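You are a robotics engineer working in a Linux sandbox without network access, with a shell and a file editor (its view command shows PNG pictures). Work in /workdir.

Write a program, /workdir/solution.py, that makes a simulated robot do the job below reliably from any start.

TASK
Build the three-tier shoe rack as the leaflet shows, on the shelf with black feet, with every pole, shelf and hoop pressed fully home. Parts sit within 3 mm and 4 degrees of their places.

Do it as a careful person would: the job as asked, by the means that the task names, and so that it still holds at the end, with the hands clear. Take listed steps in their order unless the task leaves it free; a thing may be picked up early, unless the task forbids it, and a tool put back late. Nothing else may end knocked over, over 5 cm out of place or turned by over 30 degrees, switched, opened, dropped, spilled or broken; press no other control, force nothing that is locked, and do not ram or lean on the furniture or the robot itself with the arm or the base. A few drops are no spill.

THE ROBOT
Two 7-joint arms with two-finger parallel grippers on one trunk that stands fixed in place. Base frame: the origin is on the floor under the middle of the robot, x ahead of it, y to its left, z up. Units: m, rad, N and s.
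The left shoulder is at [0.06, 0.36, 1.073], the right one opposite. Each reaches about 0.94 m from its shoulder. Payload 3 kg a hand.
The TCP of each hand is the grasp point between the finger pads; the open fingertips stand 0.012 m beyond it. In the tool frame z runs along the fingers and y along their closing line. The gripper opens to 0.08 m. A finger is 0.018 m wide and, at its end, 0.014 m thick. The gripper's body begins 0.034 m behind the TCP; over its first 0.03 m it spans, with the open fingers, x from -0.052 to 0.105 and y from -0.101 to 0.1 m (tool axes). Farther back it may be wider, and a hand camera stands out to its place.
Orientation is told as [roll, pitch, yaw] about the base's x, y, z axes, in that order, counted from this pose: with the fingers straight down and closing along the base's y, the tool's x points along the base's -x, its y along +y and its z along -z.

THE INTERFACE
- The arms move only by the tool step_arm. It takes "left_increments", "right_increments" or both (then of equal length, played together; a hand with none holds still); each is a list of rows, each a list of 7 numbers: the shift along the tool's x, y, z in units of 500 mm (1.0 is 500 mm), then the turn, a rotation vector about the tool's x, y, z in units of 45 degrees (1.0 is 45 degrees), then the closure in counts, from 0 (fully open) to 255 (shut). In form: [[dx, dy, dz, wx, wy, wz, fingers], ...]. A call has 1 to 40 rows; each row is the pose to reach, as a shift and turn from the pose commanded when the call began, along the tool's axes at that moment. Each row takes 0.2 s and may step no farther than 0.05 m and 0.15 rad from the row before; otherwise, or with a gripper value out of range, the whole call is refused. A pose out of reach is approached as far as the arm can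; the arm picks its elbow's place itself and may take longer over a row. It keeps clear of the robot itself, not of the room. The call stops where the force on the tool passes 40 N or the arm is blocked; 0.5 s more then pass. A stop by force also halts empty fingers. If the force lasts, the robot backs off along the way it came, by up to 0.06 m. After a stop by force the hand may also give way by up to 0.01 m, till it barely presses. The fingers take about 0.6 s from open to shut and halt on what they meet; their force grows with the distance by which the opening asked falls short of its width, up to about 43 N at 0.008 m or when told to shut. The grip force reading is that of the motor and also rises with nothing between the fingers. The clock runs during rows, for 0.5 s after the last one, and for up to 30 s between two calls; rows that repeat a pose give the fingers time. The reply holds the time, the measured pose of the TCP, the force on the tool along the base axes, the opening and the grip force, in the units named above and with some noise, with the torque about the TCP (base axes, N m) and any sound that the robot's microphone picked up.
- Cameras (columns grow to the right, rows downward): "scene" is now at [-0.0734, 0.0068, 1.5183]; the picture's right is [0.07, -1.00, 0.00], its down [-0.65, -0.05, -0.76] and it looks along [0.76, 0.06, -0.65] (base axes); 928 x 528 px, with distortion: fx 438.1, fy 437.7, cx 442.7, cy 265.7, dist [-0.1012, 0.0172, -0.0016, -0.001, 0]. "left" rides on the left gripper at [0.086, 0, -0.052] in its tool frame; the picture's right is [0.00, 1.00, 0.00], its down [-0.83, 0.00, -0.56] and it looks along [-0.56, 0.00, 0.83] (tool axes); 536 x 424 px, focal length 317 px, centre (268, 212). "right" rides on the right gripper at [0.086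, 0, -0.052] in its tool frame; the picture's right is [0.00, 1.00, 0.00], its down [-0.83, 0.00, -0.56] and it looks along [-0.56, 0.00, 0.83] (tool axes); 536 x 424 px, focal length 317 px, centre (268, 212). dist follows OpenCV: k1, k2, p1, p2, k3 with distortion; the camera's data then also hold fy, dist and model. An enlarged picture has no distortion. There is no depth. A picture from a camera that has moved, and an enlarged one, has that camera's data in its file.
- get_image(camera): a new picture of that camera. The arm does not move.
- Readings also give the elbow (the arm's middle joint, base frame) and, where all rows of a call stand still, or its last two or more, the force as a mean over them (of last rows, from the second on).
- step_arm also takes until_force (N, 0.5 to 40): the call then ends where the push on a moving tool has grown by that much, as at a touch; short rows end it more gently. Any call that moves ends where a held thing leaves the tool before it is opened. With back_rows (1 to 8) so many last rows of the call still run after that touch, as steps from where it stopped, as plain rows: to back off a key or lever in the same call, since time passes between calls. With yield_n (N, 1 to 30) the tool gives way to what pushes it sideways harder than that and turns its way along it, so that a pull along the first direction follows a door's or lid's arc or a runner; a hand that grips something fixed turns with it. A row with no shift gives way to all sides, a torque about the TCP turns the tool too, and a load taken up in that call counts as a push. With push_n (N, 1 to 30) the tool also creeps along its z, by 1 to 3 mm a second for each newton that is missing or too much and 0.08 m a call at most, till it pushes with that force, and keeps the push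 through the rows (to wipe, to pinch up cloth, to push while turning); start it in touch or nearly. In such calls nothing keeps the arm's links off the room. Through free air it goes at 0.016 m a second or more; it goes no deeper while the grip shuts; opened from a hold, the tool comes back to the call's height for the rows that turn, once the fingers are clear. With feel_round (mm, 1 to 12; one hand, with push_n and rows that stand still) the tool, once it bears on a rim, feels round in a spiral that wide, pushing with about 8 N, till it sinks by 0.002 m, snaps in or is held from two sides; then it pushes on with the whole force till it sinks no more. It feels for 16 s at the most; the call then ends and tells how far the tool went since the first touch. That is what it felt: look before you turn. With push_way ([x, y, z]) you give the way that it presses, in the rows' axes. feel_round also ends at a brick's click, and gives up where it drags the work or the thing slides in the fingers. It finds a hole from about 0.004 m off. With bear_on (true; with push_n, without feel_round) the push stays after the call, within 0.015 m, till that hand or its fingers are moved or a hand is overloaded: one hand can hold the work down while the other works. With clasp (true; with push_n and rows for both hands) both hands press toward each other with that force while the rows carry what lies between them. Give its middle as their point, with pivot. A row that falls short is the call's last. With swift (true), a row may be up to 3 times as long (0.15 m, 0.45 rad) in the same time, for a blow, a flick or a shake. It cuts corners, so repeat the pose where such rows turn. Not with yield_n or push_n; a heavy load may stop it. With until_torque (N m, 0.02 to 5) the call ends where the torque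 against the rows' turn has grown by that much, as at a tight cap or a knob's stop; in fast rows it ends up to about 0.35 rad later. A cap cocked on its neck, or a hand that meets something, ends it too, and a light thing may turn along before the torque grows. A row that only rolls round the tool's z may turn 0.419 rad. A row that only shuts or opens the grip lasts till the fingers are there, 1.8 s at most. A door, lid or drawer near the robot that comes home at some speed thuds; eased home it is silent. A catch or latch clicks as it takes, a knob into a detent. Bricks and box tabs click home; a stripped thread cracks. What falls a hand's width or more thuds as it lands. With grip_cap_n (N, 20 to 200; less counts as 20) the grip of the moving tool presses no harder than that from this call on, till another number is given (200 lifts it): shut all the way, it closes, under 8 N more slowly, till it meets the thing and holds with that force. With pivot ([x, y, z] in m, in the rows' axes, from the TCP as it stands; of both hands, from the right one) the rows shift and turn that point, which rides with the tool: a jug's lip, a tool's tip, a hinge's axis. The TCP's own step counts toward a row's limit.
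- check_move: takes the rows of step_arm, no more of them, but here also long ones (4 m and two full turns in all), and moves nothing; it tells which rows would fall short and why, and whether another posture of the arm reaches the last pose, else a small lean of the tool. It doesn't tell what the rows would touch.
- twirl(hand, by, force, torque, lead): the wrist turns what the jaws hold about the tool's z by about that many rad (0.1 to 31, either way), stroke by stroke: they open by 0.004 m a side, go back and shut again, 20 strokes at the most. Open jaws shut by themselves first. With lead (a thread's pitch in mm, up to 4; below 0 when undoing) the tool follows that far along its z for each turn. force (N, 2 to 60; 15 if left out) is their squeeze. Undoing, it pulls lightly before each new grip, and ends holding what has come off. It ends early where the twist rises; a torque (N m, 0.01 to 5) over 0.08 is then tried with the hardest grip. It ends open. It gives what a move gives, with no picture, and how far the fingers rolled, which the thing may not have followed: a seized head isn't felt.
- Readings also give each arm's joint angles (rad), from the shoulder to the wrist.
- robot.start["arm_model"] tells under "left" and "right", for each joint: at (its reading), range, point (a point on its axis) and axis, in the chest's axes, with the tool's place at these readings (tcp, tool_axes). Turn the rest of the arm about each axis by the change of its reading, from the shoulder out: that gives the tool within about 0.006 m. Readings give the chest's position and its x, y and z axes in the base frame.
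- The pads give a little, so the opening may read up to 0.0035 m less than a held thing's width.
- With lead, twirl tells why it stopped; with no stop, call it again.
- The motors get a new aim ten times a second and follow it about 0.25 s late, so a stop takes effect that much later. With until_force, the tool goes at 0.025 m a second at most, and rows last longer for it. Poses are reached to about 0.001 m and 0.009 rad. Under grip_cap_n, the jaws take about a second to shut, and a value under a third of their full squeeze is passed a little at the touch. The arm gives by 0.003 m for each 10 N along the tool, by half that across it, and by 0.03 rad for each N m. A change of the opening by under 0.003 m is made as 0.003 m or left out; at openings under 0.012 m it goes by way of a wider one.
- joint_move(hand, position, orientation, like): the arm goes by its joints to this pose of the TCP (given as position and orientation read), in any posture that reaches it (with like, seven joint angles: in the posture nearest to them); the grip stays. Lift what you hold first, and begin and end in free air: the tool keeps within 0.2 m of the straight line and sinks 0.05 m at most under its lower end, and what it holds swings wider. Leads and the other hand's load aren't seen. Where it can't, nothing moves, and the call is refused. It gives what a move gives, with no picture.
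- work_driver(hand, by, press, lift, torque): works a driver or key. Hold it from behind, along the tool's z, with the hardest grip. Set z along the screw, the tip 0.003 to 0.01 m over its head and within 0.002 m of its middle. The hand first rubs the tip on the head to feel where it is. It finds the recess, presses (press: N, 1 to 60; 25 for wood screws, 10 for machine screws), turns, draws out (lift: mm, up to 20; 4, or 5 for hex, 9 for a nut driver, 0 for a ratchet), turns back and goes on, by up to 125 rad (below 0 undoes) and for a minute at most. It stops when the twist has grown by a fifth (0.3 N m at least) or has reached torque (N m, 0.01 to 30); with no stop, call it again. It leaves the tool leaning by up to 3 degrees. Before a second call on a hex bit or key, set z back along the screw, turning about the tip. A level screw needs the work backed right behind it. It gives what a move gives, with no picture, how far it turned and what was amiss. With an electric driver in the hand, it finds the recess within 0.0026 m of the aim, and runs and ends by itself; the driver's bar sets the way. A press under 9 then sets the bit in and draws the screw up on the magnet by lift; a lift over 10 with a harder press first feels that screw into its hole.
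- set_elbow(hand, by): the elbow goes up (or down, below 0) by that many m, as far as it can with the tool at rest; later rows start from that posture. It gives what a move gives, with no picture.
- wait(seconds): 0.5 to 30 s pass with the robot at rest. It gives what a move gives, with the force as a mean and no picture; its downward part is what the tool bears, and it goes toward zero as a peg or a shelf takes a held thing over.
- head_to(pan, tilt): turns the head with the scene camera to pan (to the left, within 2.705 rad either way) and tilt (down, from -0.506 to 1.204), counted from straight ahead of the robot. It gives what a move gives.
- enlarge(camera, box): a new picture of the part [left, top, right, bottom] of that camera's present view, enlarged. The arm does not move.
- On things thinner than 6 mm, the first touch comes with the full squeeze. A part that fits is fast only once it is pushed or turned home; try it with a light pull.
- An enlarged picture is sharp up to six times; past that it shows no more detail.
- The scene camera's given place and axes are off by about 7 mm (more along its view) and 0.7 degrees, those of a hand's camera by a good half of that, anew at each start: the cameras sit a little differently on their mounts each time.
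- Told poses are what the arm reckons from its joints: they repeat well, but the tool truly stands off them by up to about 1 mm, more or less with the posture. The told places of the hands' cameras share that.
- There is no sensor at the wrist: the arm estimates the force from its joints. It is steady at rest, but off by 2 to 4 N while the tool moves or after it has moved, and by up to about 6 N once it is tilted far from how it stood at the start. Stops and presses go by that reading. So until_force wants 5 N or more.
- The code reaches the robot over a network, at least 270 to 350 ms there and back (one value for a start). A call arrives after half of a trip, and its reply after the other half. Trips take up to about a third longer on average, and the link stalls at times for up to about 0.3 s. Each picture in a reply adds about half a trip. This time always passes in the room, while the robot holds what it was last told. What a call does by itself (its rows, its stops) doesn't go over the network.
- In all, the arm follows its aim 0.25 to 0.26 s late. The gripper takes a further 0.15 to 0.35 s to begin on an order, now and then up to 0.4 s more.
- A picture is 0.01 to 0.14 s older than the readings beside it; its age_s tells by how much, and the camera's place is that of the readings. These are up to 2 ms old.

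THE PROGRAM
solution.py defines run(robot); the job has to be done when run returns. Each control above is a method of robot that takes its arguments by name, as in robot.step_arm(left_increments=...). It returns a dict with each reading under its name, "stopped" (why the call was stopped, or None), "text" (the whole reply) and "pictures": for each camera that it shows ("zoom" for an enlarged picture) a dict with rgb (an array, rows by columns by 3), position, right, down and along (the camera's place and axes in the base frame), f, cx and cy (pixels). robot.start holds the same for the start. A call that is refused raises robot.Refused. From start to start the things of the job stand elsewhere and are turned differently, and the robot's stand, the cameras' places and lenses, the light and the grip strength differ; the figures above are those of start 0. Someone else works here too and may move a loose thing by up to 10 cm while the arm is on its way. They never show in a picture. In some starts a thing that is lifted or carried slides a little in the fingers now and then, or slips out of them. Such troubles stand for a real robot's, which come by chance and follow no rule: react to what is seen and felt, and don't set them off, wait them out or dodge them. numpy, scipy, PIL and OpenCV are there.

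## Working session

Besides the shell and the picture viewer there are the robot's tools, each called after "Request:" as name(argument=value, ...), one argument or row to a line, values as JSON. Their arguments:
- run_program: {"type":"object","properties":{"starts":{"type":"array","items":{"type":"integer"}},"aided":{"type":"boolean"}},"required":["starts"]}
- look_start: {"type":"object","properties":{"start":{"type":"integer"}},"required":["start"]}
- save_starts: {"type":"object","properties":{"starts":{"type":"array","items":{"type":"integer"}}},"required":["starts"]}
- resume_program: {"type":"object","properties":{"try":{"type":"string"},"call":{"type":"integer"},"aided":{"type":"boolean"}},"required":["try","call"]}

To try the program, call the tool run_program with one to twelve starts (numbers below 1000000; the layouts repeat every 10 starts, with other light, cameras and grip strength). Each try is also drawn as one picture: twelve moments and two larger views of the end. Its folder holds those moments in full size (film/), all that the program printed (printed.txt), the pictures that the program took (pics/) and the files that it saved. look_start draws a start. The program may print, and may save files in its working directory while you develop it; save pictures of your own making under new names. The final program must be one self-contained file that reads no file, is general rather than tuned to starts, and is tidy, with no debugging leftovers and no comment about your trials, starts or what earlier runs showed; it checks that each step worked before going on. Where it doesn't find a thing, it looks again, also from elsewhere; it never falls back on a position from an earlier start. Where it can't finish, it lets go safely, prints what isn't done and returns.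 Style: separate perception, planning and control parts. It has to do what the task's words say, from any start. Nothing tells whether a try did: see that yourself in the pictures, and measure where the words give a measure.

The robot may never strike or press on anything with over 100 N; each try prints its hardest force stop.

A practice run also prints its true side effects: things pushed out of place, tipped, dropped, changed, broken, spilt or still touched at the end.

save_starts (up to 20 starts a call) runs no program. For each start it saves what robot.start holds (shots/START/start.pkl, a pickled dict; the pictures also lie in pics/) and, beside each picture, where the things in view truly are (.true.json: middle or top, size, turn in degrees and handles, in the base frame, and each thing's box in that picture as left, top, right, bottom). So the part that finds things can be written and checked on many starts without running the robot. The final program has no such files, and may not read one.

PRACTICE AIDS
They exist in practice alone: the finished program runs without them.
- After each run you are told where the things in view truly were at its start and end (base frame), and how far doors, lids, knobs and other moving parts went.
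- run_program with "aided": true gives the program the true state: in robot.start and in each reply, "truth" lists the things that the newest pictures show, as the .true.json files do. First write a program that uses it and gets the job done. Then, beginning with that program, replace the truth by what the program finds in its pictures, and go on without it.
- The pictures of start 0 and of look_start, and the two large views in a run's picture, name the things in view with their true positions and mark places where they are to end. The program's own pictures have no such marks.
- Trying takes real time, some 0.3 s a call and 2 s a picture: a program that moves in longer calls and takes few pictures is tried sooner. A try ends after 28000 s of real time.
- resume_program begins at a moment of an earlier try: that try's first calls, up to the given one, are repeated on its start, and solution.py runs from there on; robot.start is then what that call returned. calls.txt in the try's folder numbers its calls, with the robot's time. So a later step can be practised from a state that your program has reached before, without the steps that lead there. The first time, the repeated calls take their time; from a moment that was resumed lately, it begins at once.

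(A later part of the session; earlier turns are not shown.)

View /workdir/pics/m1.png

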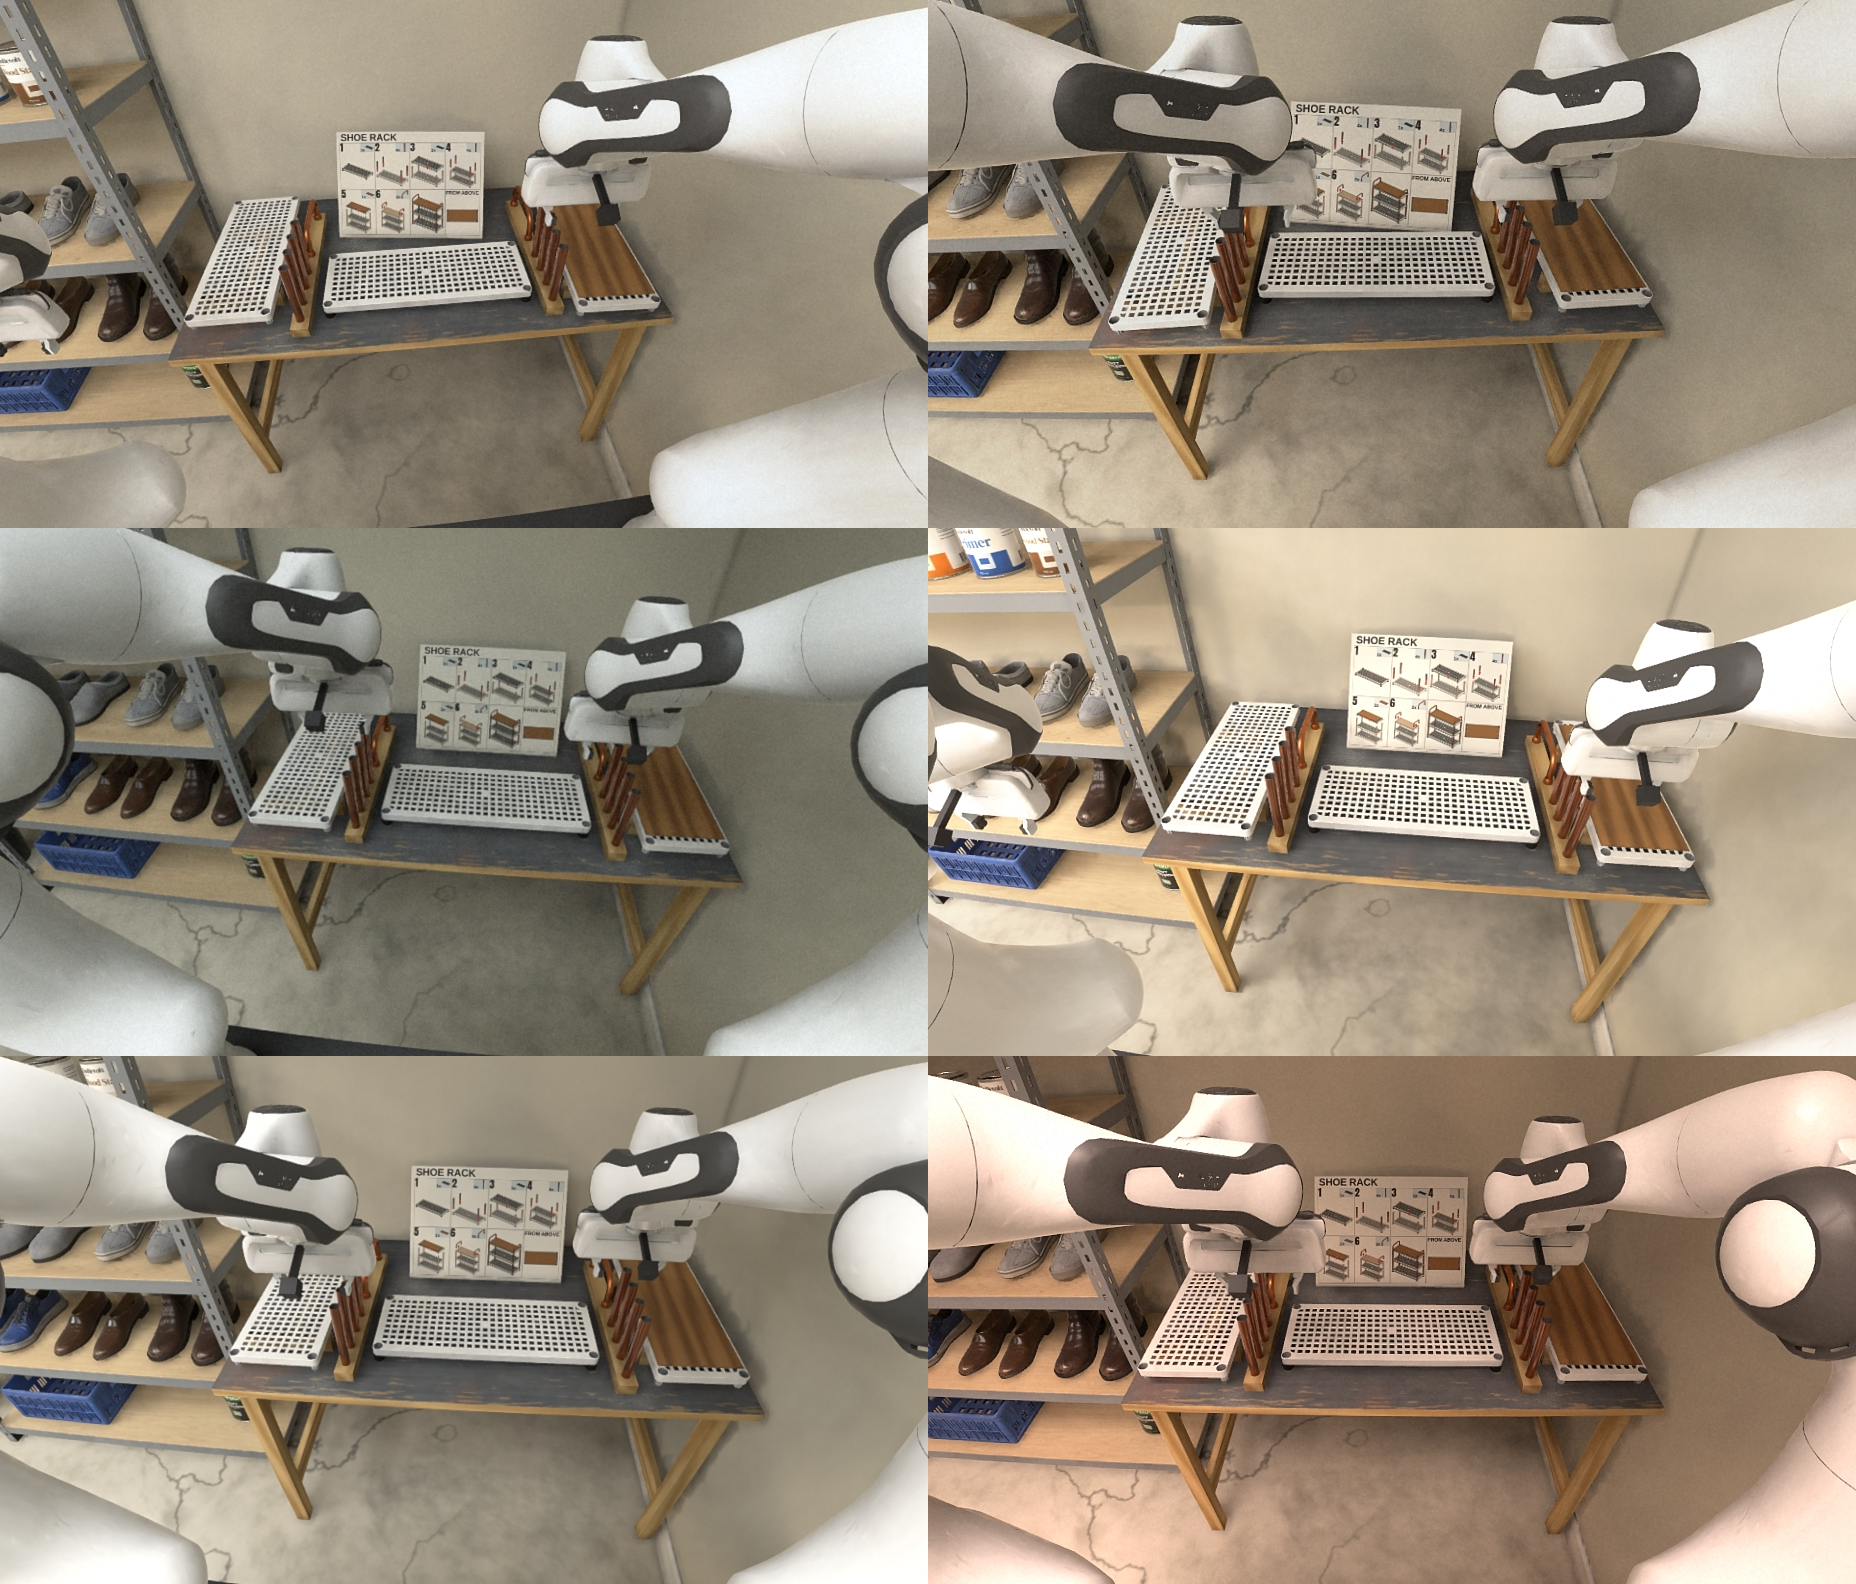

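```bash
cd /workdir; cat > solution.py <<'EOF'
import numpy as np
def run(robot):
    r=robot.enlarge(camera='scene', box=[330,125,490,245])
    print(r['text']); print({k:(v if k!='rgb' else v.shape) for k,v in r['pictures']['zoom'].items()})
    r=robot.enlarge(camera='scene', box=[335,138,415,192])
    r=robot.enlarge(camera='scene', box=[405,138,485,192])
    r=robot.enlarge(camera='scene', box=[335,185,415,239])
    r=robot.enlarge(camera='scene', box=[405,185,485,239])
    r=robot.enlarge(camera='scene', box=[240,190,400,345])
    r=robot.enlarge(camera='scene', box=[490,190,680,345])
    r=robot.step_arm(right_increments=[[0,0,-0.02,0,0,0,0]])
    print(r['text']); print(r.keys(), r['pictures'].keys())
    r=robot.check_move(right_increments=[[-1.0,0,0,0,0,0,0]])
    print(r)
    print([a for a in dir(robot) if not a.startswith('_')])
EOF
```

```text
(no output)
```

Request:
run_program(
  starts=[2],
)

```text
start 2: the program ran to its end; ended at 4 s after 9 calls; force stops 0; side effects: none; picture: runs/003_start2/film.png
truly, at the start (base frame, m): footed shelf middle [0.75, -0.043, 0.76], turned -90.0 degrees; grid shelf middle [0.866, 0.423, 0.787], turned 1.0 degrees; wood-topped shelf middle [0.808, -0.489, 0.788], turned -3.0 degrees; copper pole middle [0.628, 0.261, 0.834], turned -89.0 degrees; copper pole middle [0.683, 0.261, 0.834], turned -89.0 degrees; copper pole middle [0.738, 0.262, 0.834], turned -89.0 degrees; copper pole middle [0.793, 0.263, 0.834], turned -89.0 degrees; copper pole middle [0.63, -0.34, 0.834], turned -90.0 degrees; copper pole middle [0.685, -0.34, 0.834], turned -90.0 degrees; copper pole middle [0.74, -0.34, 0.834], turned -90.0 degrees; copper pole middle [0.795, -0.34, 0.834], turned -90.0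 degrees; copper hoop middle [0.953, 0.264, 0.802], turned -89.0 degrees; copper hoop middle [0.955, -0.34, 0.802], turned -90.0 degrees
truly, at the end (base frame, m): footed shelf middle [0.75, -0.043, 0.76], turned -90.0 degrees; grid shelf middle [0.866, 0.423, 0.787], turned 1.0 degrees; wood-topped shelf middle [0.808, -0.489, 0.788], turned -3.0 degrees; copper pole middle [0.628, 0.261, 0.834], turned -89.0 degrees; copper pole middle [0.683, 0.261, 0.834], turned -89.0 degrees; copper pole middle [0.738, 0.262, 0.834], turned -89.0 degrees; copper pole middle [0.793, 0.263, 0.834], turned -89.0 degrees; copper pole middle [0.63, -0.34, 0.834], turned -90.0 degrees; copper pole middle [0.685, -0.34, 0.834], turned -90.0 degrees; copper pole middle [0.74, -0.34, 0.834], turned -90.0 degrees; copper pole middle [0.795, -0.34, 0.834], turned -90.0 degrees; copper hoop middle [0.953, 0.264, 0.802], turned -89.0 degrees; copper hoop middle [0.955, -0.34, 0.802], turned -90.0 degrees
4.29 times; it has an f, cx and cy of its own
{'position': array([-0.0741, -0.0088,  1.5171]), 'right': array([-0.0977, -0.9952,  0.    ]), 'down': array([-0.6556,  0.0644, -0.7524]), 'along': array([ 0.7488, -0.0735, -0.6587]), 'f': 1874.3, 'cx': 606.8, 'cy': 613.7, 'age_s': 0.089, 'rgb': (525, 928, 3)}
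time_s: 4.0
left_position: [0.3816, 0.63, 1.0059]
left_orientation: [0.0, 0.0, 0.0]
left_force: [0.0, -0.1, 0.1]
left_moment: [0.0, 0.0, 0.0]
left_finger_gap: 0.0799
left_grasp_force: 0.0
left_joint angles: [-0.71, -0.298, 0.012, 2.574, 0.005, 0.866, -0.702]
left_elbow: [0.0499, 0.35, 1.3988]
right_position: [0.4995, -0.2926, 1.1119]
right_orientation: [0.0, -0.002, 0.0]
right_force: [0.3, -0.3, 0.1]
right_moment: [-0.12, -0.07, -0.09]
right_finger_gap: 0.0799
right_grasp_force: 0.0
right_joint angles: [0.075, -0.344, 0.07, 2.33, 0.026, 1.154, 0.131]
right_elbow: [0.031, -0.3559, 1.3979]
right joints allow a turn about the tool's z of: [2.094, -4.712]
chest position: [0.0001, 0.0, 1.0729]
chest axes: [[1.0, 0.0, -0.0001], [0.0, 1.0, 0.0], [0.0001, 0.0, 1.0]]
head pan, tilt: [-0.098, 0.719]
dict_keys(['stopped', 'text', 'time_s', 'left_position', 'left_orientation', 'left_force', 'left_moment', 'left_finger_gap', 'left_grasp_force', 'left_joint angles', 'left_elbow', 'right_position', 'right_orientation', 'right_force', 'right_moment', 'right_finger_gap', 'right_grasp_force', 'right_joint angles', 'right_elbow', "right joints allow a turn about the tool's z of", 'chest position', 'chest axes', 'head pan, tilt', 'pictures']) dict_keys([])
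{'stopped': None, 'text': 'right hand would fall short: row 1 (row 1: the arm is stretched; short by 0.178 m and 0.0 rad; no clear posture reaches the last pose from here)', 'right hand would fall short': 'row 1 (row 1: the arm is stretched; short by 0.178 m and 0.0 rad; no clear posture reaches the last pose from here)', 'pictures': {}}
['Refused', 'start']
```

```bash
cd /workdir; ls -R runs/003_start2; cat runs/003_start2/calls.txt; head -5 runs/003_start2/printed.txt; python3 -c "
from PIL import Image
import glob
fs=sorted(glob.glob('runs/003_start2/pics/*zoom*.png'))
print([(f,Image.open(f).size) for f in fs])
W=Image.new('RGB',(928*2,528*2))
for i,f in enumerate(fs[1:5]):
    W.paste(Image.open(f),((i%2)*928,(i//2)*528))
W.save('pics/m1.png')
W=Image.new('RGB',(928*2,528))
for i,f in enumerate(fs[5:7]):
    W.paste(Image.open(f),((i%2)*928,(i//2)*528))
W.save('pics/m2.png')
"
```

```text
runs/003_start2:
calls.txt
film
film.png
pics
printed.txt
solution.py

runs/003_start2/film:
00_0s.png
01_0s.png
02_0s.png
03_0s.png
04_0s.png
05_0s.png
06_4s.png
07_4s.png
08_4s.png
09_4s.png
10_4s.png
11_4s.png

runs/003_start2/pics:
000_left.json
000_left.png
000_right.json
000_right.png
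000_scene.json
000_scene.png
001_zoom.json
001_zoom.png
002_zoom.json
002_zoom.png
003_zoom.json
003_zoom.png
004_zoom.json
004_zoom.png
005_zoom.json
005_zoom.png
006_zoom.json
006_zoom.png
007_zoom.json
007_zoom.png
1 0.2 s enlarge
2 0.6 s enlarge
3 1.1 s enlarge
4 1.5 s enlarge
5 1.9 s enlarge
6 2.4 s enlarge
7 2.8 s enlarge
8 4.0 s step_arm
9 4.2 s check_move
4.29 times; it has an f, cx and cy of its own
{'position': array([-0.0741, -0.0088,  1.5171]), 'right': array([-0.0977, -0.9952,  0.    ]), 'down': array([-0.6556,  0.0644, -0.7524]), 'along': array([ 0.7488, -0.0735, -0.6587]), 'f': 1874.3, 'cx': 606.8, 'cy': 613.7, 'age_s': 0.089, 'rgb': (525, 928, 3)}
time_s: 4.0
left_position: [0.3816, 0.63, 1.0059]
left_orientation: [0.0, 0.0, 0.0]
[('runs/003_start2/pics/001_zoom.png', (928, 525)), ('runs/003_start2/pics/002_zoom.png', (928, 525)), ('runs/003_start2/pics/003_zoom.png', (928, 525)), ('runs/003_start2/pics/004_zoom.png', (928, 525)), ('runs/003_start2/pics/005_zoom.png', (928, 525)), ('runs/003_start2/pics/006_zoom.png', (928, 525)), ('runs/003_start2/pics/007_zoom.png', (928, 525))]
```

View /workdir/pics/m1.png

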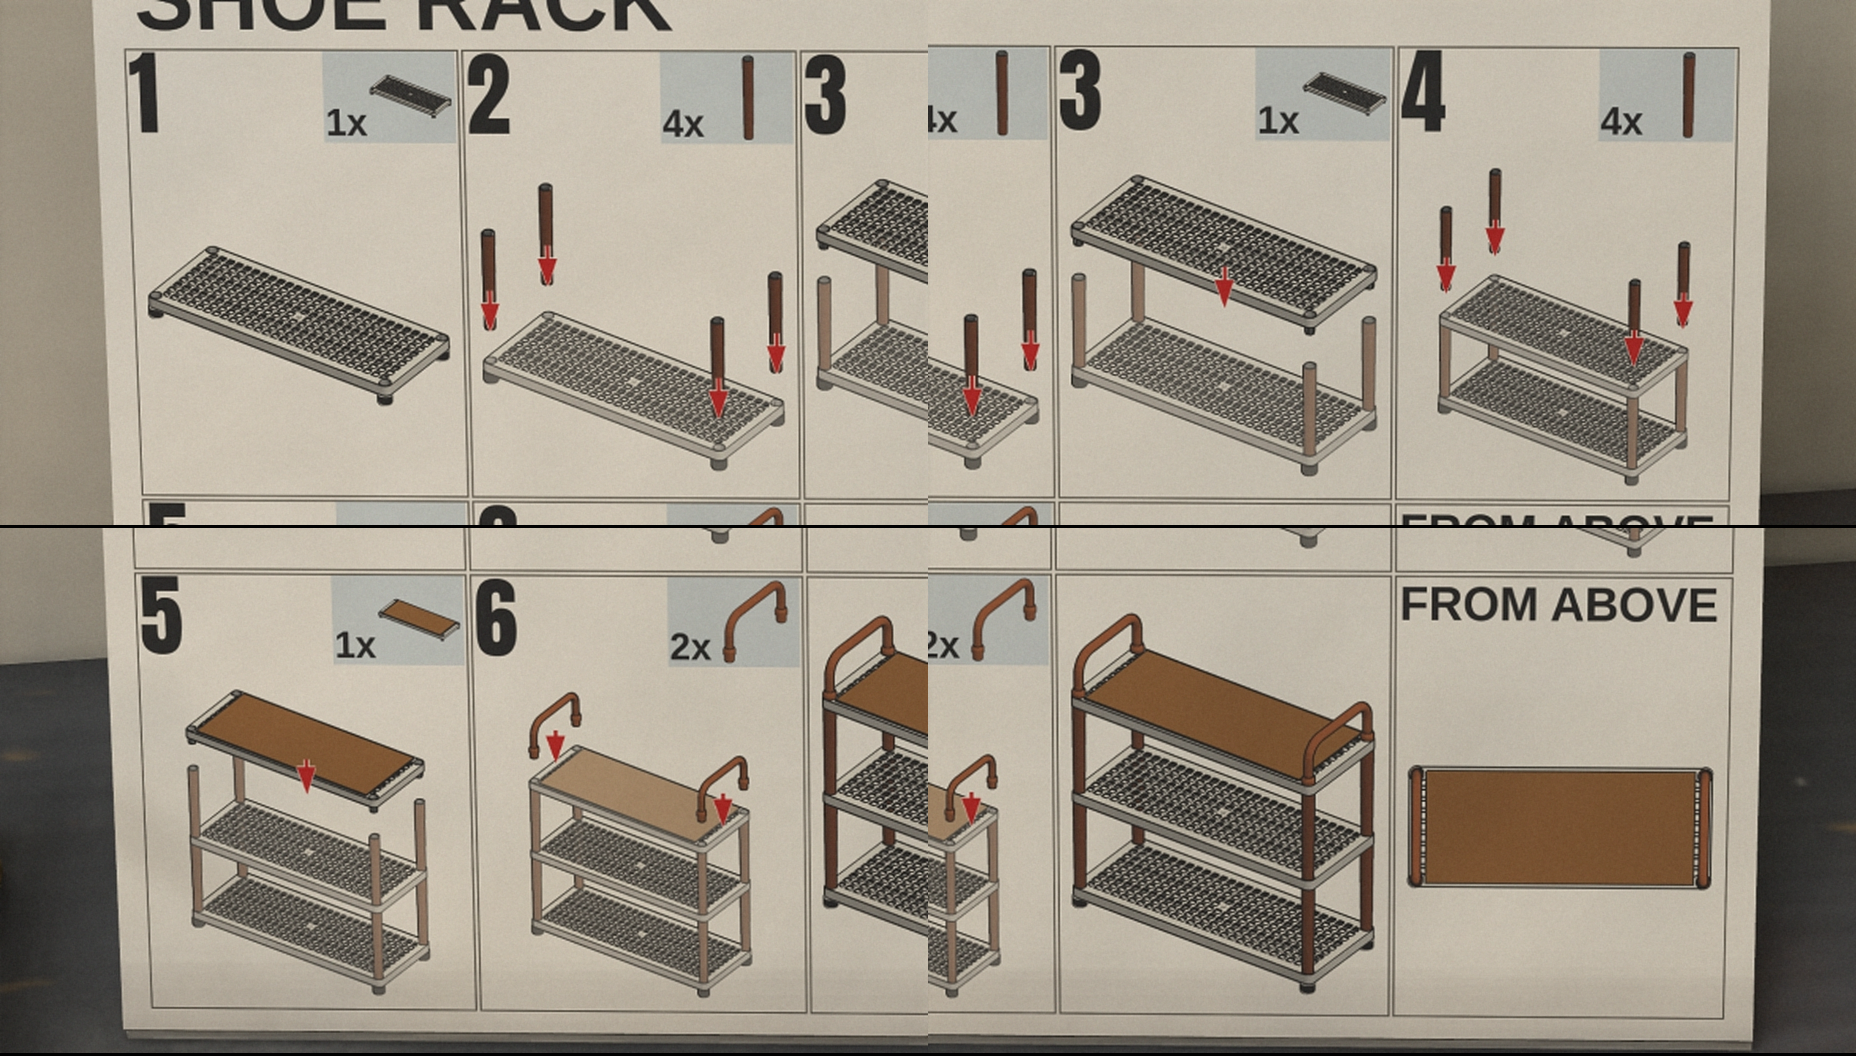

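View /workdir/pics/m2.png

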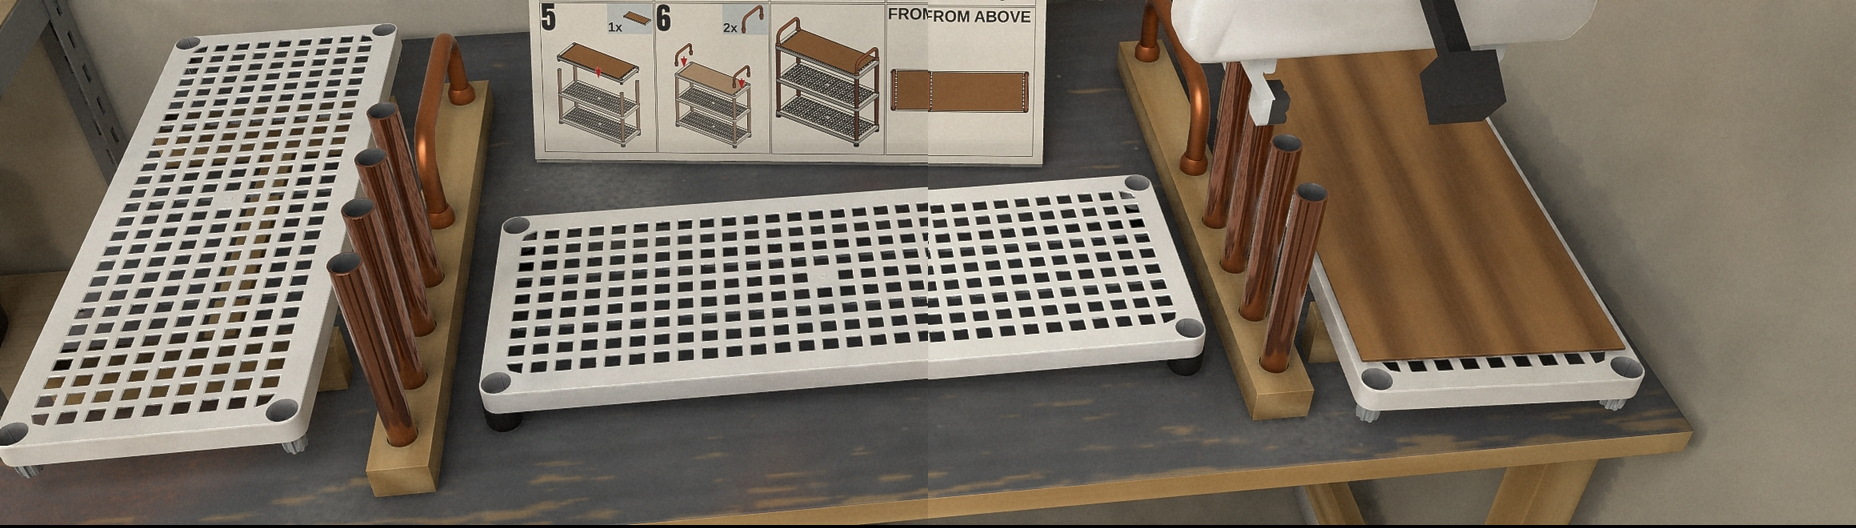

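View /workdir/runs/003_start2/film.png

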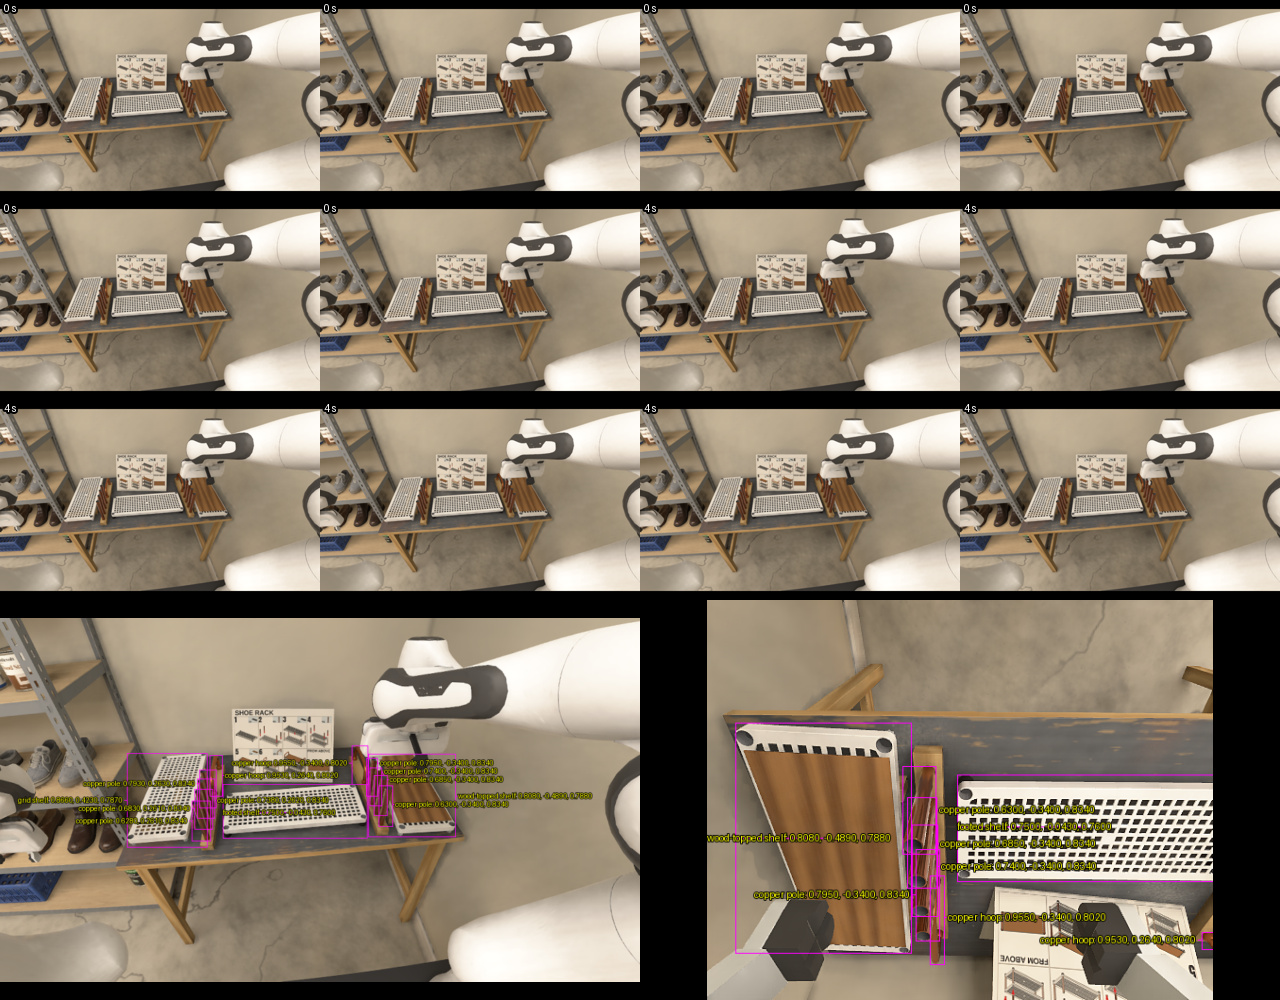

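```bash
cd /workdir; mkdir -p dev
cat > dev/cam.py <<'EOF'
import numpy as np, json, cv2
from PIL import Image
def load(path):
    d=json.load(open(path.replace('.png','.json'))); d={k:(np.array(v) if isinstance(v,list) else v) for k,v in d.items()}
    d['rgb']=np.array(Image.open(path).convert('RGB')); return d
def ray(p,uv):
    uv=np.atleast_2d(np.array(uv,float))
    K=np.array([[p['f'],0,p['cx']],[0,p.get('fy',p['f']),p['cy']],[0,0,1]])
    n=cv2.undistortPoints(uv[:,None,:],K,np.array(p.get('dist',np.zeros(5)),float))[:,0]
    return n[:,:1]*p['right']+n[:,1:]*p['down']+p['along']
def onz(p,uv,z):
    r=ray(p,uv); return p['position']+r*((z-p['position'][2])/r[:,2:])
def proj(p,X):
    X=np.atleast_2d(X)-p['position']; c=np.c_[X@p['right'],X@p['down'],X@p['along']]
    K=np.array([[p['f'],0,p['cx']],[0,p.get('fy',p['f']),p['cy']],[0,0,1]])
    return cv2.projectPoints(c,np.zeros(3),np.zeros(3),K,np.array(p.get('dist',np.zeros(5)),float))[0][:,0]
EOF
python3 - <<'EOF'
import sys; sys.path.insert(0,'dev')
from cam import *
np.set_printoptions(precision=4,suppress=True)
p=load('shots/2/pics/000_scene.png')
print('table', onz(p,[[169,362],[672,318],[500,189],[318,198]],0.74))
print('leaflet bottom', onz(p,[[338,238],[482,236]],0.74))
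p=load('runs/003_start2/pics/006_zoom.png')
print('grid',onz(p,[[12,434],[282,410],[187,43],[383,30]],0.805))
print('foot',onz(p,[[495,383],[516,225]],0.779))
p=load('runs/003_start2/pics/007_zoom.png')
print('foot',onz(p,[[1189-928,328],[1137-928,183]],0.779))
print('wood',onz(p,[[1376-928,379],[1625-928,366]],0.805))
print('table',onz(p,[[1690-928,431]],0.74))
# top view
for s in (2,5):
  p=load(f'shots/{s}/pics/000_scene.png')
  xs=np.arange(1.5,0.3,-0.002); ys=np.arange(1.1,-1.0,-0.002)
  X,Y=np.meshgrid(xs,ys,indexing='ij')
  uv=proj(p,np.c_[X.ravel(),Y.ravel(),np.full(X.size,0.74)]).reshape(*X.shape,2).astype(np.float32)
  im=cv2.remap(p['rgb'],uv[...,0],uv[...,1],cv2.INTER_CUBIC)
  for x in np.arange(0.4,1.5,0.1): cv2.putText(im,f'{x:.1f}',(0,int((1.5-x)/.002)),0,0.4,(255,0,0)); cv2.line(im,(25,int((1.5-x)/.002)),(45,int((1.5-x)/.002)),(255,0,0))
  for y in np.arange(-0.9,1.1,0.1): cv2.putText(im,f'{y:.1f}',(int((1.1-y)/.002),590),0,0.4,(255,0,0)); cv2.line(im,(int((1.1-y)/.002),480),(int((1.1-y)/.002),590),(255,0,0))
  Image.fromarray(im).save(f'pics/top{s}.png')
EOF
```

```text
table [[ 0.5423  0.5451  0.74  ]
 [ 0.5605 -0.6343  0.74  ]
 [ 1.1846 -0.3283  0.74  ]
 [ 1.1896  0.2834  0.74  ]]
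leaflet bottom [[ 0.9619  0.1978  0.74  ]
 [ 0.9298 -0.2232  0.74  ]]
grid [[0.6136 0.4951 0.805 ]
 [0.6182 0.323  0.805 ]
 [1.0857 0.503  0.805 ]
 [1.0905 0.3306 0.805 ]]
foot [[0.6552 0.1909 0.779 ]
 [0.8297 0.1918 0.779 ]]
foot [[ 0.6632 -0.2874  0.779 ]
 [ 0.8377 -0.2864  0.779 ]]
wood [[ 0.5751 -0.3937  0.805 ]
 [ 0.5703 -0.5706  0.805 ]]
table [[ 0.5615 -0.6378  0.74  ]]
```

View /workdir/pics/top2.png

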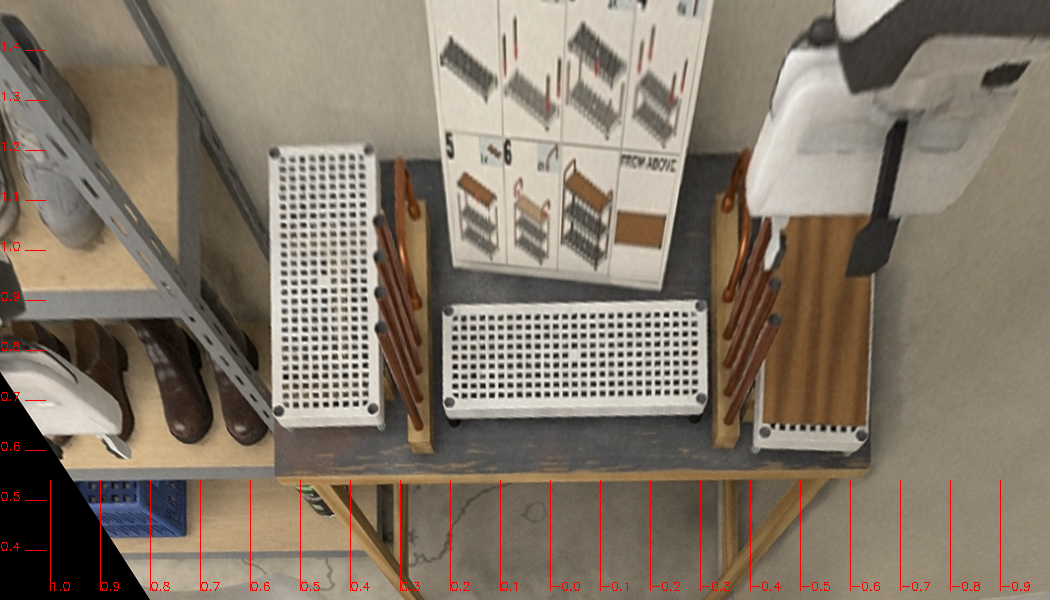

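```bash
cd /workdir; cat > dev/lib.py <<'EOF'
import numpy as np, cv2
from scipy.spatial.transform import Rotation as Rot
from scipy.optimize import least_squares
np.set_printoptions(precision=4,suppress=True,linewidth=200)
R0=np.diag([-1.,1,-1]); Z=np.array([0,0,1.])
def rv(v): return Rot.from_rotvec(v).as_matrix()
def lg(R): return Rot.from_matrix(R).as_rotvec()
def Rz(a): return rv([0,0,a])
def from_rpy(o): return Rot.from_euler('xyz',o).as_matrix()@R0
def to_rpy(R): return Rot.from_matrix(R@R0.T).as_euler('xyz')
def ori(tilt,head=0,roll=0):
    "degrees: tilt from vertical toward heading; roll about tool z"
    d=np.radians
    return Rz(d(head))@rv([0,-d(tilt),0])@R0@Rz(d(roll))
class Kin:
    def __init__(s,start,hand):
        m=start['arm_model'][hand]; s.at=np.array(m['at']); s.rng=np.array(m['range'])
        s.pt=np.array(m['point'])+start['chest position']; s.ax=np.array(m['axis']); s.ax/=np.linalg.norm(s.ax,axis=1)[:,None]
        s.tcp=np.array(m['tcp'])+start['chest position']; s.R=np.array(m['tool_axes']).T
        s.K=[np.cross(np.eye(3),a) for a in s.ax]
    def fk(s,q):
        R=np.eye(3); t=np.zeros(3); P=[];A=[]
        for i in range(7):
            P.append(R@s.pt[i]+t); A.append(R@s.ax[i]); a=q[i]-s.at[i]; K=s.K[i]
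            Ri=np.eye(3)+np.sin(a)*K+(1-np.cos(a))*K@K
            t=t+R@(s.pt[i]-Ri@s.pt[i]); R=R@Ri
        return R@s.tcp+t,R@s.R,np.array(P),np.array(A)
    def ik(s,p,R,q0,it=80,margin=0.03,null=0.1):
        q=np.array(q0,float); lo=s.rng[:,0]+margin; hi=s.rng[:,1]-margin; lo[3]=0.5; mid=(lo+hi)/2; half=(hi-lo)/2
        for k in range(it):
            x,Rx,P,A=s.fk(q); e=np.r_[p-x,0.3*cv2.Rodrigues(R@Rx.T)[0][:,0]]
            if np.linalg.norm(e)<2e-4 and (k>it//2 or not null): break
            J=np.r_[np.cross(A,x-P).T,0.3*A.T]
            Ji=J.T@np.linalg.inv(J@J.T+1e-4*np.eye(6)); dq=Ji@e
            if null and k<it//2: dq+=(np.eye(7)-Ji@J)@(-null*((q-mid)/half)**5*3)
            q=np.clip(q+dq*min(1,0.3/np.abs(dq).max()),lo,hi)
        return q,np.linalg.norm(e)
    def margin(s,q):
        m=np.minimum(q-s.rng[:,0],s.rng[:,1]-q); m[3]=min(m[3],q[3]-0.467); return m.min()
class Bot:
    def __init__(s,robot):
        s.robot=robot; s.r=robot.start; s.grip={h:(0 if s.r[h+'_finger_gap']>0.07 else 255) for h in('left','right')}
        s.kin={h:Kin(robot.start,h) for h in s.grip} if 'arm_model' in robot.start else None
    def pose(s,h): return np.array(s.r[h+'_position']),from_rpy(s.r[h+'_orientation'])
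    def q(s,h): return np.array(s.r[h+'_joint angles'])
    def rep(s,h,tag=''):
        r=s.r; print(tag,h,'t',r['time_s'],'p',r[h+'_position'],'o',r[h+'_orientation'],'F',r[h+'_force'],'M',r[h+'_moment'],'gap',r[h+'_finger_gap'],r[h+'_grasp_force'],'q',r[h+'_joint angles'],'stop',r['stopped'],
          {k:v for k,v in r.items() if not(k.startswith(('left_','right_','chest','head','left joints','right joints'))) and k not in('text','pictures','stopped','time_s','truth')})
    def rows(s,h,p,R,n):
        p0,Rr=s.pose(h); d=Rr.T@(p-p0)/0.5; w=lg(Rr.T@R)/(np.pi/4)
        return [[*map(float,d*k/n),*map(float,w*k/n),s.grip[h]] for k in range(1,n+1)]
    def move(s,h,p=None,R=None,step=0.03,turn=0.1,hold=0,tag=None,**kw):
        p0,Rr=s.pose(h); p=p0 if p is None else np.array(p,float); R=Rr if R is None else R
        n=int(max(1,np.ceil(np.linalg.norm(p-p0)/step),np.ceil(np.linalg.norm(lg(Rr.T@R))/turn)))
        n=min(n,40-hold); rows=s.rows(h,p,R,n); rows+=[rows[-1]]*hold
        s.r=s.robot.step_arm(**{h+'_increments':rows},**kw)
        if tag is not None: s.rep(h,tag)
        return s.r
    def by(s,h,d,**kw): return s.move(h,s.pose(h)[0]+np.array(d),**kw)
    def jaw(s,h,g,**kw):
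        s.grip[h]=g; s.r=s.robot.step_arm(**{h+'_increments':[[0,0,0,0,0,0,g]]},**kw); s.rep(h,'jaw')
    def jmove(s,h,p,R,like=None,tag='jm'):
        kw={} if like is None else {'like':[float(a) for a in like]}
        s.r=s.robot.joint_move(hand=h,position=[float(a) for a in p],orientation=[float(a) for a in to_rpy(R)],**kw); s.rep(h,tag)
    def wait(s,t=0.6): s.r=s.robot.wait(seconds=t)
    def img(s,c): return s.robot.get_image(camera=c)['pictures'][c]
    def zoom(s,c,box): return s.robot.enlarge(camera=c,box=[int(round(b)) for b in box])['pictures']['zoom']
    def zoom_at(s,c,pic,X,k=6):
        u,v=proj(pic,X)[0]; H,W=pic['rgb'].shape[:2]; w,h=W/k/2,H/k/2
        u=np.clip(u,w,W-w); v=np.clip(v,h,H-h)
        return s.zoom(c,[u-w,v-h,u+w,v+h])
def ray(p,uv):
    uv=np.atleast_2d(np.array(uv,float))
    K=np.array([[p['f'],0,p['cx']],[0,p.get('fy',p['f']),p['cy']],[0,0,1]])
    n=cv2.undistortPoints(uv[:,None,:],K,np.array(p.get('dist',np.zeros(5)),float))[:,0]
    return n[:,:1]*p['right']+n[:,1:]*p['down']+p['along']
def onz(p,uv,z):
    r=ray(p,uv); return p['position']+r*((z-p['position'][2])/r[:,2:])
def proj(p,X):
    X=np.atleast_2d(X)-p['position']; c=np.c_[X@p['right'],X@p['down'],X@p['along']]
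    K=np.array([[p['f'],0,p['cx']],[0,p.get('fy',p['f']),p['cy']],[0,0,1]])
    return cv2.projectPoints(c,np.zeros(3),np.zeros(3),K,np.array(p.get('dist',np.zeros(5)),float))[0][:,0]
EOF
cat > dev/mont.py <<'EOF'
import sys
from PIL import Image, ImageDraw
# usage: mont.py out cols scale files...
out,cols,sc=sys.argv[1],int(sys.argv[2]),float(sys.argv[3]); fs=sys.argv[4:]
ims=[Image.open(f).convert('RGB') for f in fs]; ims=[i.resize((int(i.width*sc),int(i.height*sc)),Image.LANCZOS) for i in ims]
w=max(i.width for i in ims); h=max(i.height for i in ims)
W=Image.new('RGB',(w*cols,h*((len(ims)+cols-1)//cols)))
for k,i in enumerate(ims):
    ImageDraw.Draw(i).text((3,3),fs[k].split('/')[-1],fill=(255,0,255)); W.paste(i,((k%cols)*w,(k//cols)*h))
W.save(out)
EOF
cat > dev/e1.py <<'EOF'
def run(robot):
    b=Bot(robot)
    b.move('right',[0.45,-0.35,1.0],ori(0),tag='')
    for pan,tilt in[(-0.9,0.6),(0.9,0.6),(0,0.7)]:
        robot.head_to(pan=pan,tilt=tilt); b.img('scene')
    b.move('left',[0.48,0.40,0.90],ori(30),tag='')
    b.move('left',[0.53,0.38,0.81],ori(45),tag='')
    p=b.img('left')
    b.zoom_at('left',p,[0.612,0.336,0.785],4)
    b.zoom_at('left',p,[0.612,0.42,0.785],3)
    b.move('left',[0.53,0.38,0.775],ori(45),tag='')
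    p=b.img('left')
    b.zoom_at('left',p,[0.612,0.336,0.785],4)
    b.zoom_at('left',p,[0.612,0.42,0.785],3)
    b.move('left',[0.48,0.40,1.0],ori(30),tag='')
    b.move('left',[0.62,0.30,0.99],ori(0),tag='')
    p=b.img('left')
    b.zoom_at('left',p,[0.612,0.336,0.805],6)
    b.zoom_at('left',p,[0.63,0.27,0.928],4)
    b.zoom_at('left',p,[0.678,0.203,0.779],6)
    p=b.img('scene')
    b.zoom_at('scene',p,[0.955,-0.34,0.8],8)
    b.zoom_at('scene',p,[0.678,-0.273,0.77],12)
EOF
cat dev/lib.py dev/e1.py > solution.py
```

```text
(no output)
```

Request:
run_program(
  starts=[5],
)

```text
start 5: the program ran to its end; ended at 29 s after 25 calls; force stops 0; side effects: none; picture: runs/004_start5/film.png
truly, at the start (base frame, m): footed shelf middle [0.765, -0.035, 0.76], turned -90.0 degrees; grid shelf middle [0.85, 0.422, 0.787], turned 0.0 degrees; wood-topped shelf middle [0.85, -0.492, 0.788], turned 0.0 degrees; copper pole middle [0.63, 0.27, 0.834], turned -90.0 degrees; copper pole middle [0.685, 0.27, 0.834], turned -90.0 degrees; copper pole middle [0.74, 0.27, 0.834], turned -90.0 degrees; copper pole middle [0.795, 0.27, 0.834], turned -90.0 degrees; copper pole middle [0.63, -0.34, 0.834], turned -90.0 degrees; copper pole middle [0.685, -0.34, 0.834], turned -90.0 degrees; copper pole middle [0.74, -0.34, 0.834], turned -90.0 degrees; copper pole middle [0.795, -0.34, 0.834], turned -90.0 degrees; copper hoop middle [0.955, 0.27, 0.802], turned -90.0 degrees; copper hoop middle [0.955, -0.34, 0.802], turned -90.0 degrees; drying block middle [0.835, -0.34, 0.754], turned -90.0 degrees; drying rest middle [0.85, -0.492, 0.762], turned -90.0 degrees
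truly, at the end (base frame, m): footed shelf middle [0.765, -0.035, 0.76], turned -90.0 degrees; grid shelf middle [0.85, 0.422, 0.787], turned 0.0 degrees; wood-topped shelf middle [0.85, -0.492, 0.788], turned 0.0 degrees; copper pole middle [0.63, 0.27, 0.834], turned -90.0 degrees; copper pole middle [0.685, 0.27, 0.834], turned -90.0 degrees; copper pole middle [0.74, 0.27, 0.834], turned -90.0 degrees; copper pole middle [0.795, 0.27, 0.834], turned -90.0 degrees; copper pole middle [0.63, -0.34, 0.834], turned -90.0 degrees; copper pole middle [0.685, -0.34, 0.834], turned -90.0 degrees; copper pole middle [0.74, -0.34, 0.834], turned -90.0 degrees; copper pole middle [0.795, -0.34, 0.834], turned -90.0 degrees; copper hoop middle [0.955, 0.27, 0.802], turned -90.0 degrees; copper hoop middle [0.955, -0.34, 0.802], turned -90.0 degrees; drying rest middle [0.85, 0.422, 0.762], turned -90.0 degrees; drying block middle [0.835, 0.27, 0.754], turned -90.0 degrees
 right t 1.5 p [0.4503, -0.3499, 0.9994] o [0.0, -0.002, -0.002] F [-0.8, -0.4, -3.1] M [0.22, -0.02, 0.08] gap 0.0799 0.1 q [0.037, -0.384, -0.01, 2.672, -0.005, 0.85, 0.031] stop None {}
 left t 13.3 p [0.4806, 0.4006, 0.9001] o [0.005, -0.524, 0.0] F [1.2, 0.2, 0.4] M [-0.06, 0.29, -0.08] gap 0.0799 0.1 q [0.33, 0.026, -0.244, 2.557, 2.283, -0.058, -2.206] stop None {}
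 left t 15.3 p [0.5298, 0.3789, 0.8103] o [-0.008, -0.78, 0.002] F [2.2, -0.5, 3.0] M [-0.18, 0.5, -0.2] gap 0.0799 0.0 q [0.841, 0.44, -0.77, 2.499, 2.847, 0.483, -2.58] stop None {}
 left t 18.4 p [0.5304, 0.3807, 0.7754] o [-0.005, -0.787, 0.002] F [3.1, -3.0, 2.3] M [0.0, 0.61, 0.02] gap 0.0799 0.1 q [1.004, 0.668, -0.86, 2.492, 2.84, 0.618, -2.365] stop None {}
 left t 22.8 p [0.4787, 0.3977, 0.9995] o [0.007, -0.529, -0.002] F [1.1, -1.7, -0.5] M [-0.05, 0.25, 0.1] gap 0.0799 0.0 q [0.852, -0.223, -0.808, 2.405, 2.676, -0.393, -2.742] stop None {}
 left t 24.8 p [0.5195, 0.3697, 0.9971] o [0.003, -0.382, 0.005] F [0.4, -0.9, 1.8] M [-0.09, 0.25, -0.13] gap 0.0799 0.0 q [2.112, -0.145, -2.037, 2.14, 2.861, -0.569, -2.882] stop None {'left hand out of reach, approached as far as the arm can': 'row 2 (row 2: joint 5, 6 at its end (1 is at the shoulder); short by 0.007 m and 0.035 rad)'}
```

```bash
cd /workdir; d=runs/004_start5/pics; ls $d/*.png; python3 dev/mont.py pics/m1.png 2 1 $(ls $d/*scene.png | sed -n 2,4p) $(ls $d/*zoom.png | sed -n 8p); python3 dev/mont.py pics/m2.png 3 1 $(ls $d/*left.png $d/*zoom.png | sed -n 2,7p)
```

```text
runs/004_start5/pics/000_left.png
runs/004_start5/pics/000_right.png
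runs/004_start5/pics/000_scene.png
runs/004_start5/pics/003_scene.png
runs/004_start5/pics/005_scene.png
runs/004_start5/pics/007_scene.png
runs/004_start5/pics/011_left.png
runs/004_start5/pics/012_zoom.png
runs/004_start5/pics/013_zoom.png
runs/004_start5/pics/015_left.png
runs/004_start5/pics/016_zoom.png
runs/004_start5/pics/017_zoom.png
runs/004_start5/pics/021_left.png
runs/004_start5/pics/022_zoom.png
runs/004_start5/pics/023_zoom.png
runs/004_start5/pics/024_zoom.png
runs/004_start5/pics/025_scene.png
runs/004_start5/pics/026_zoom.png
runs/004_start5/pics/027_zoom.png
```

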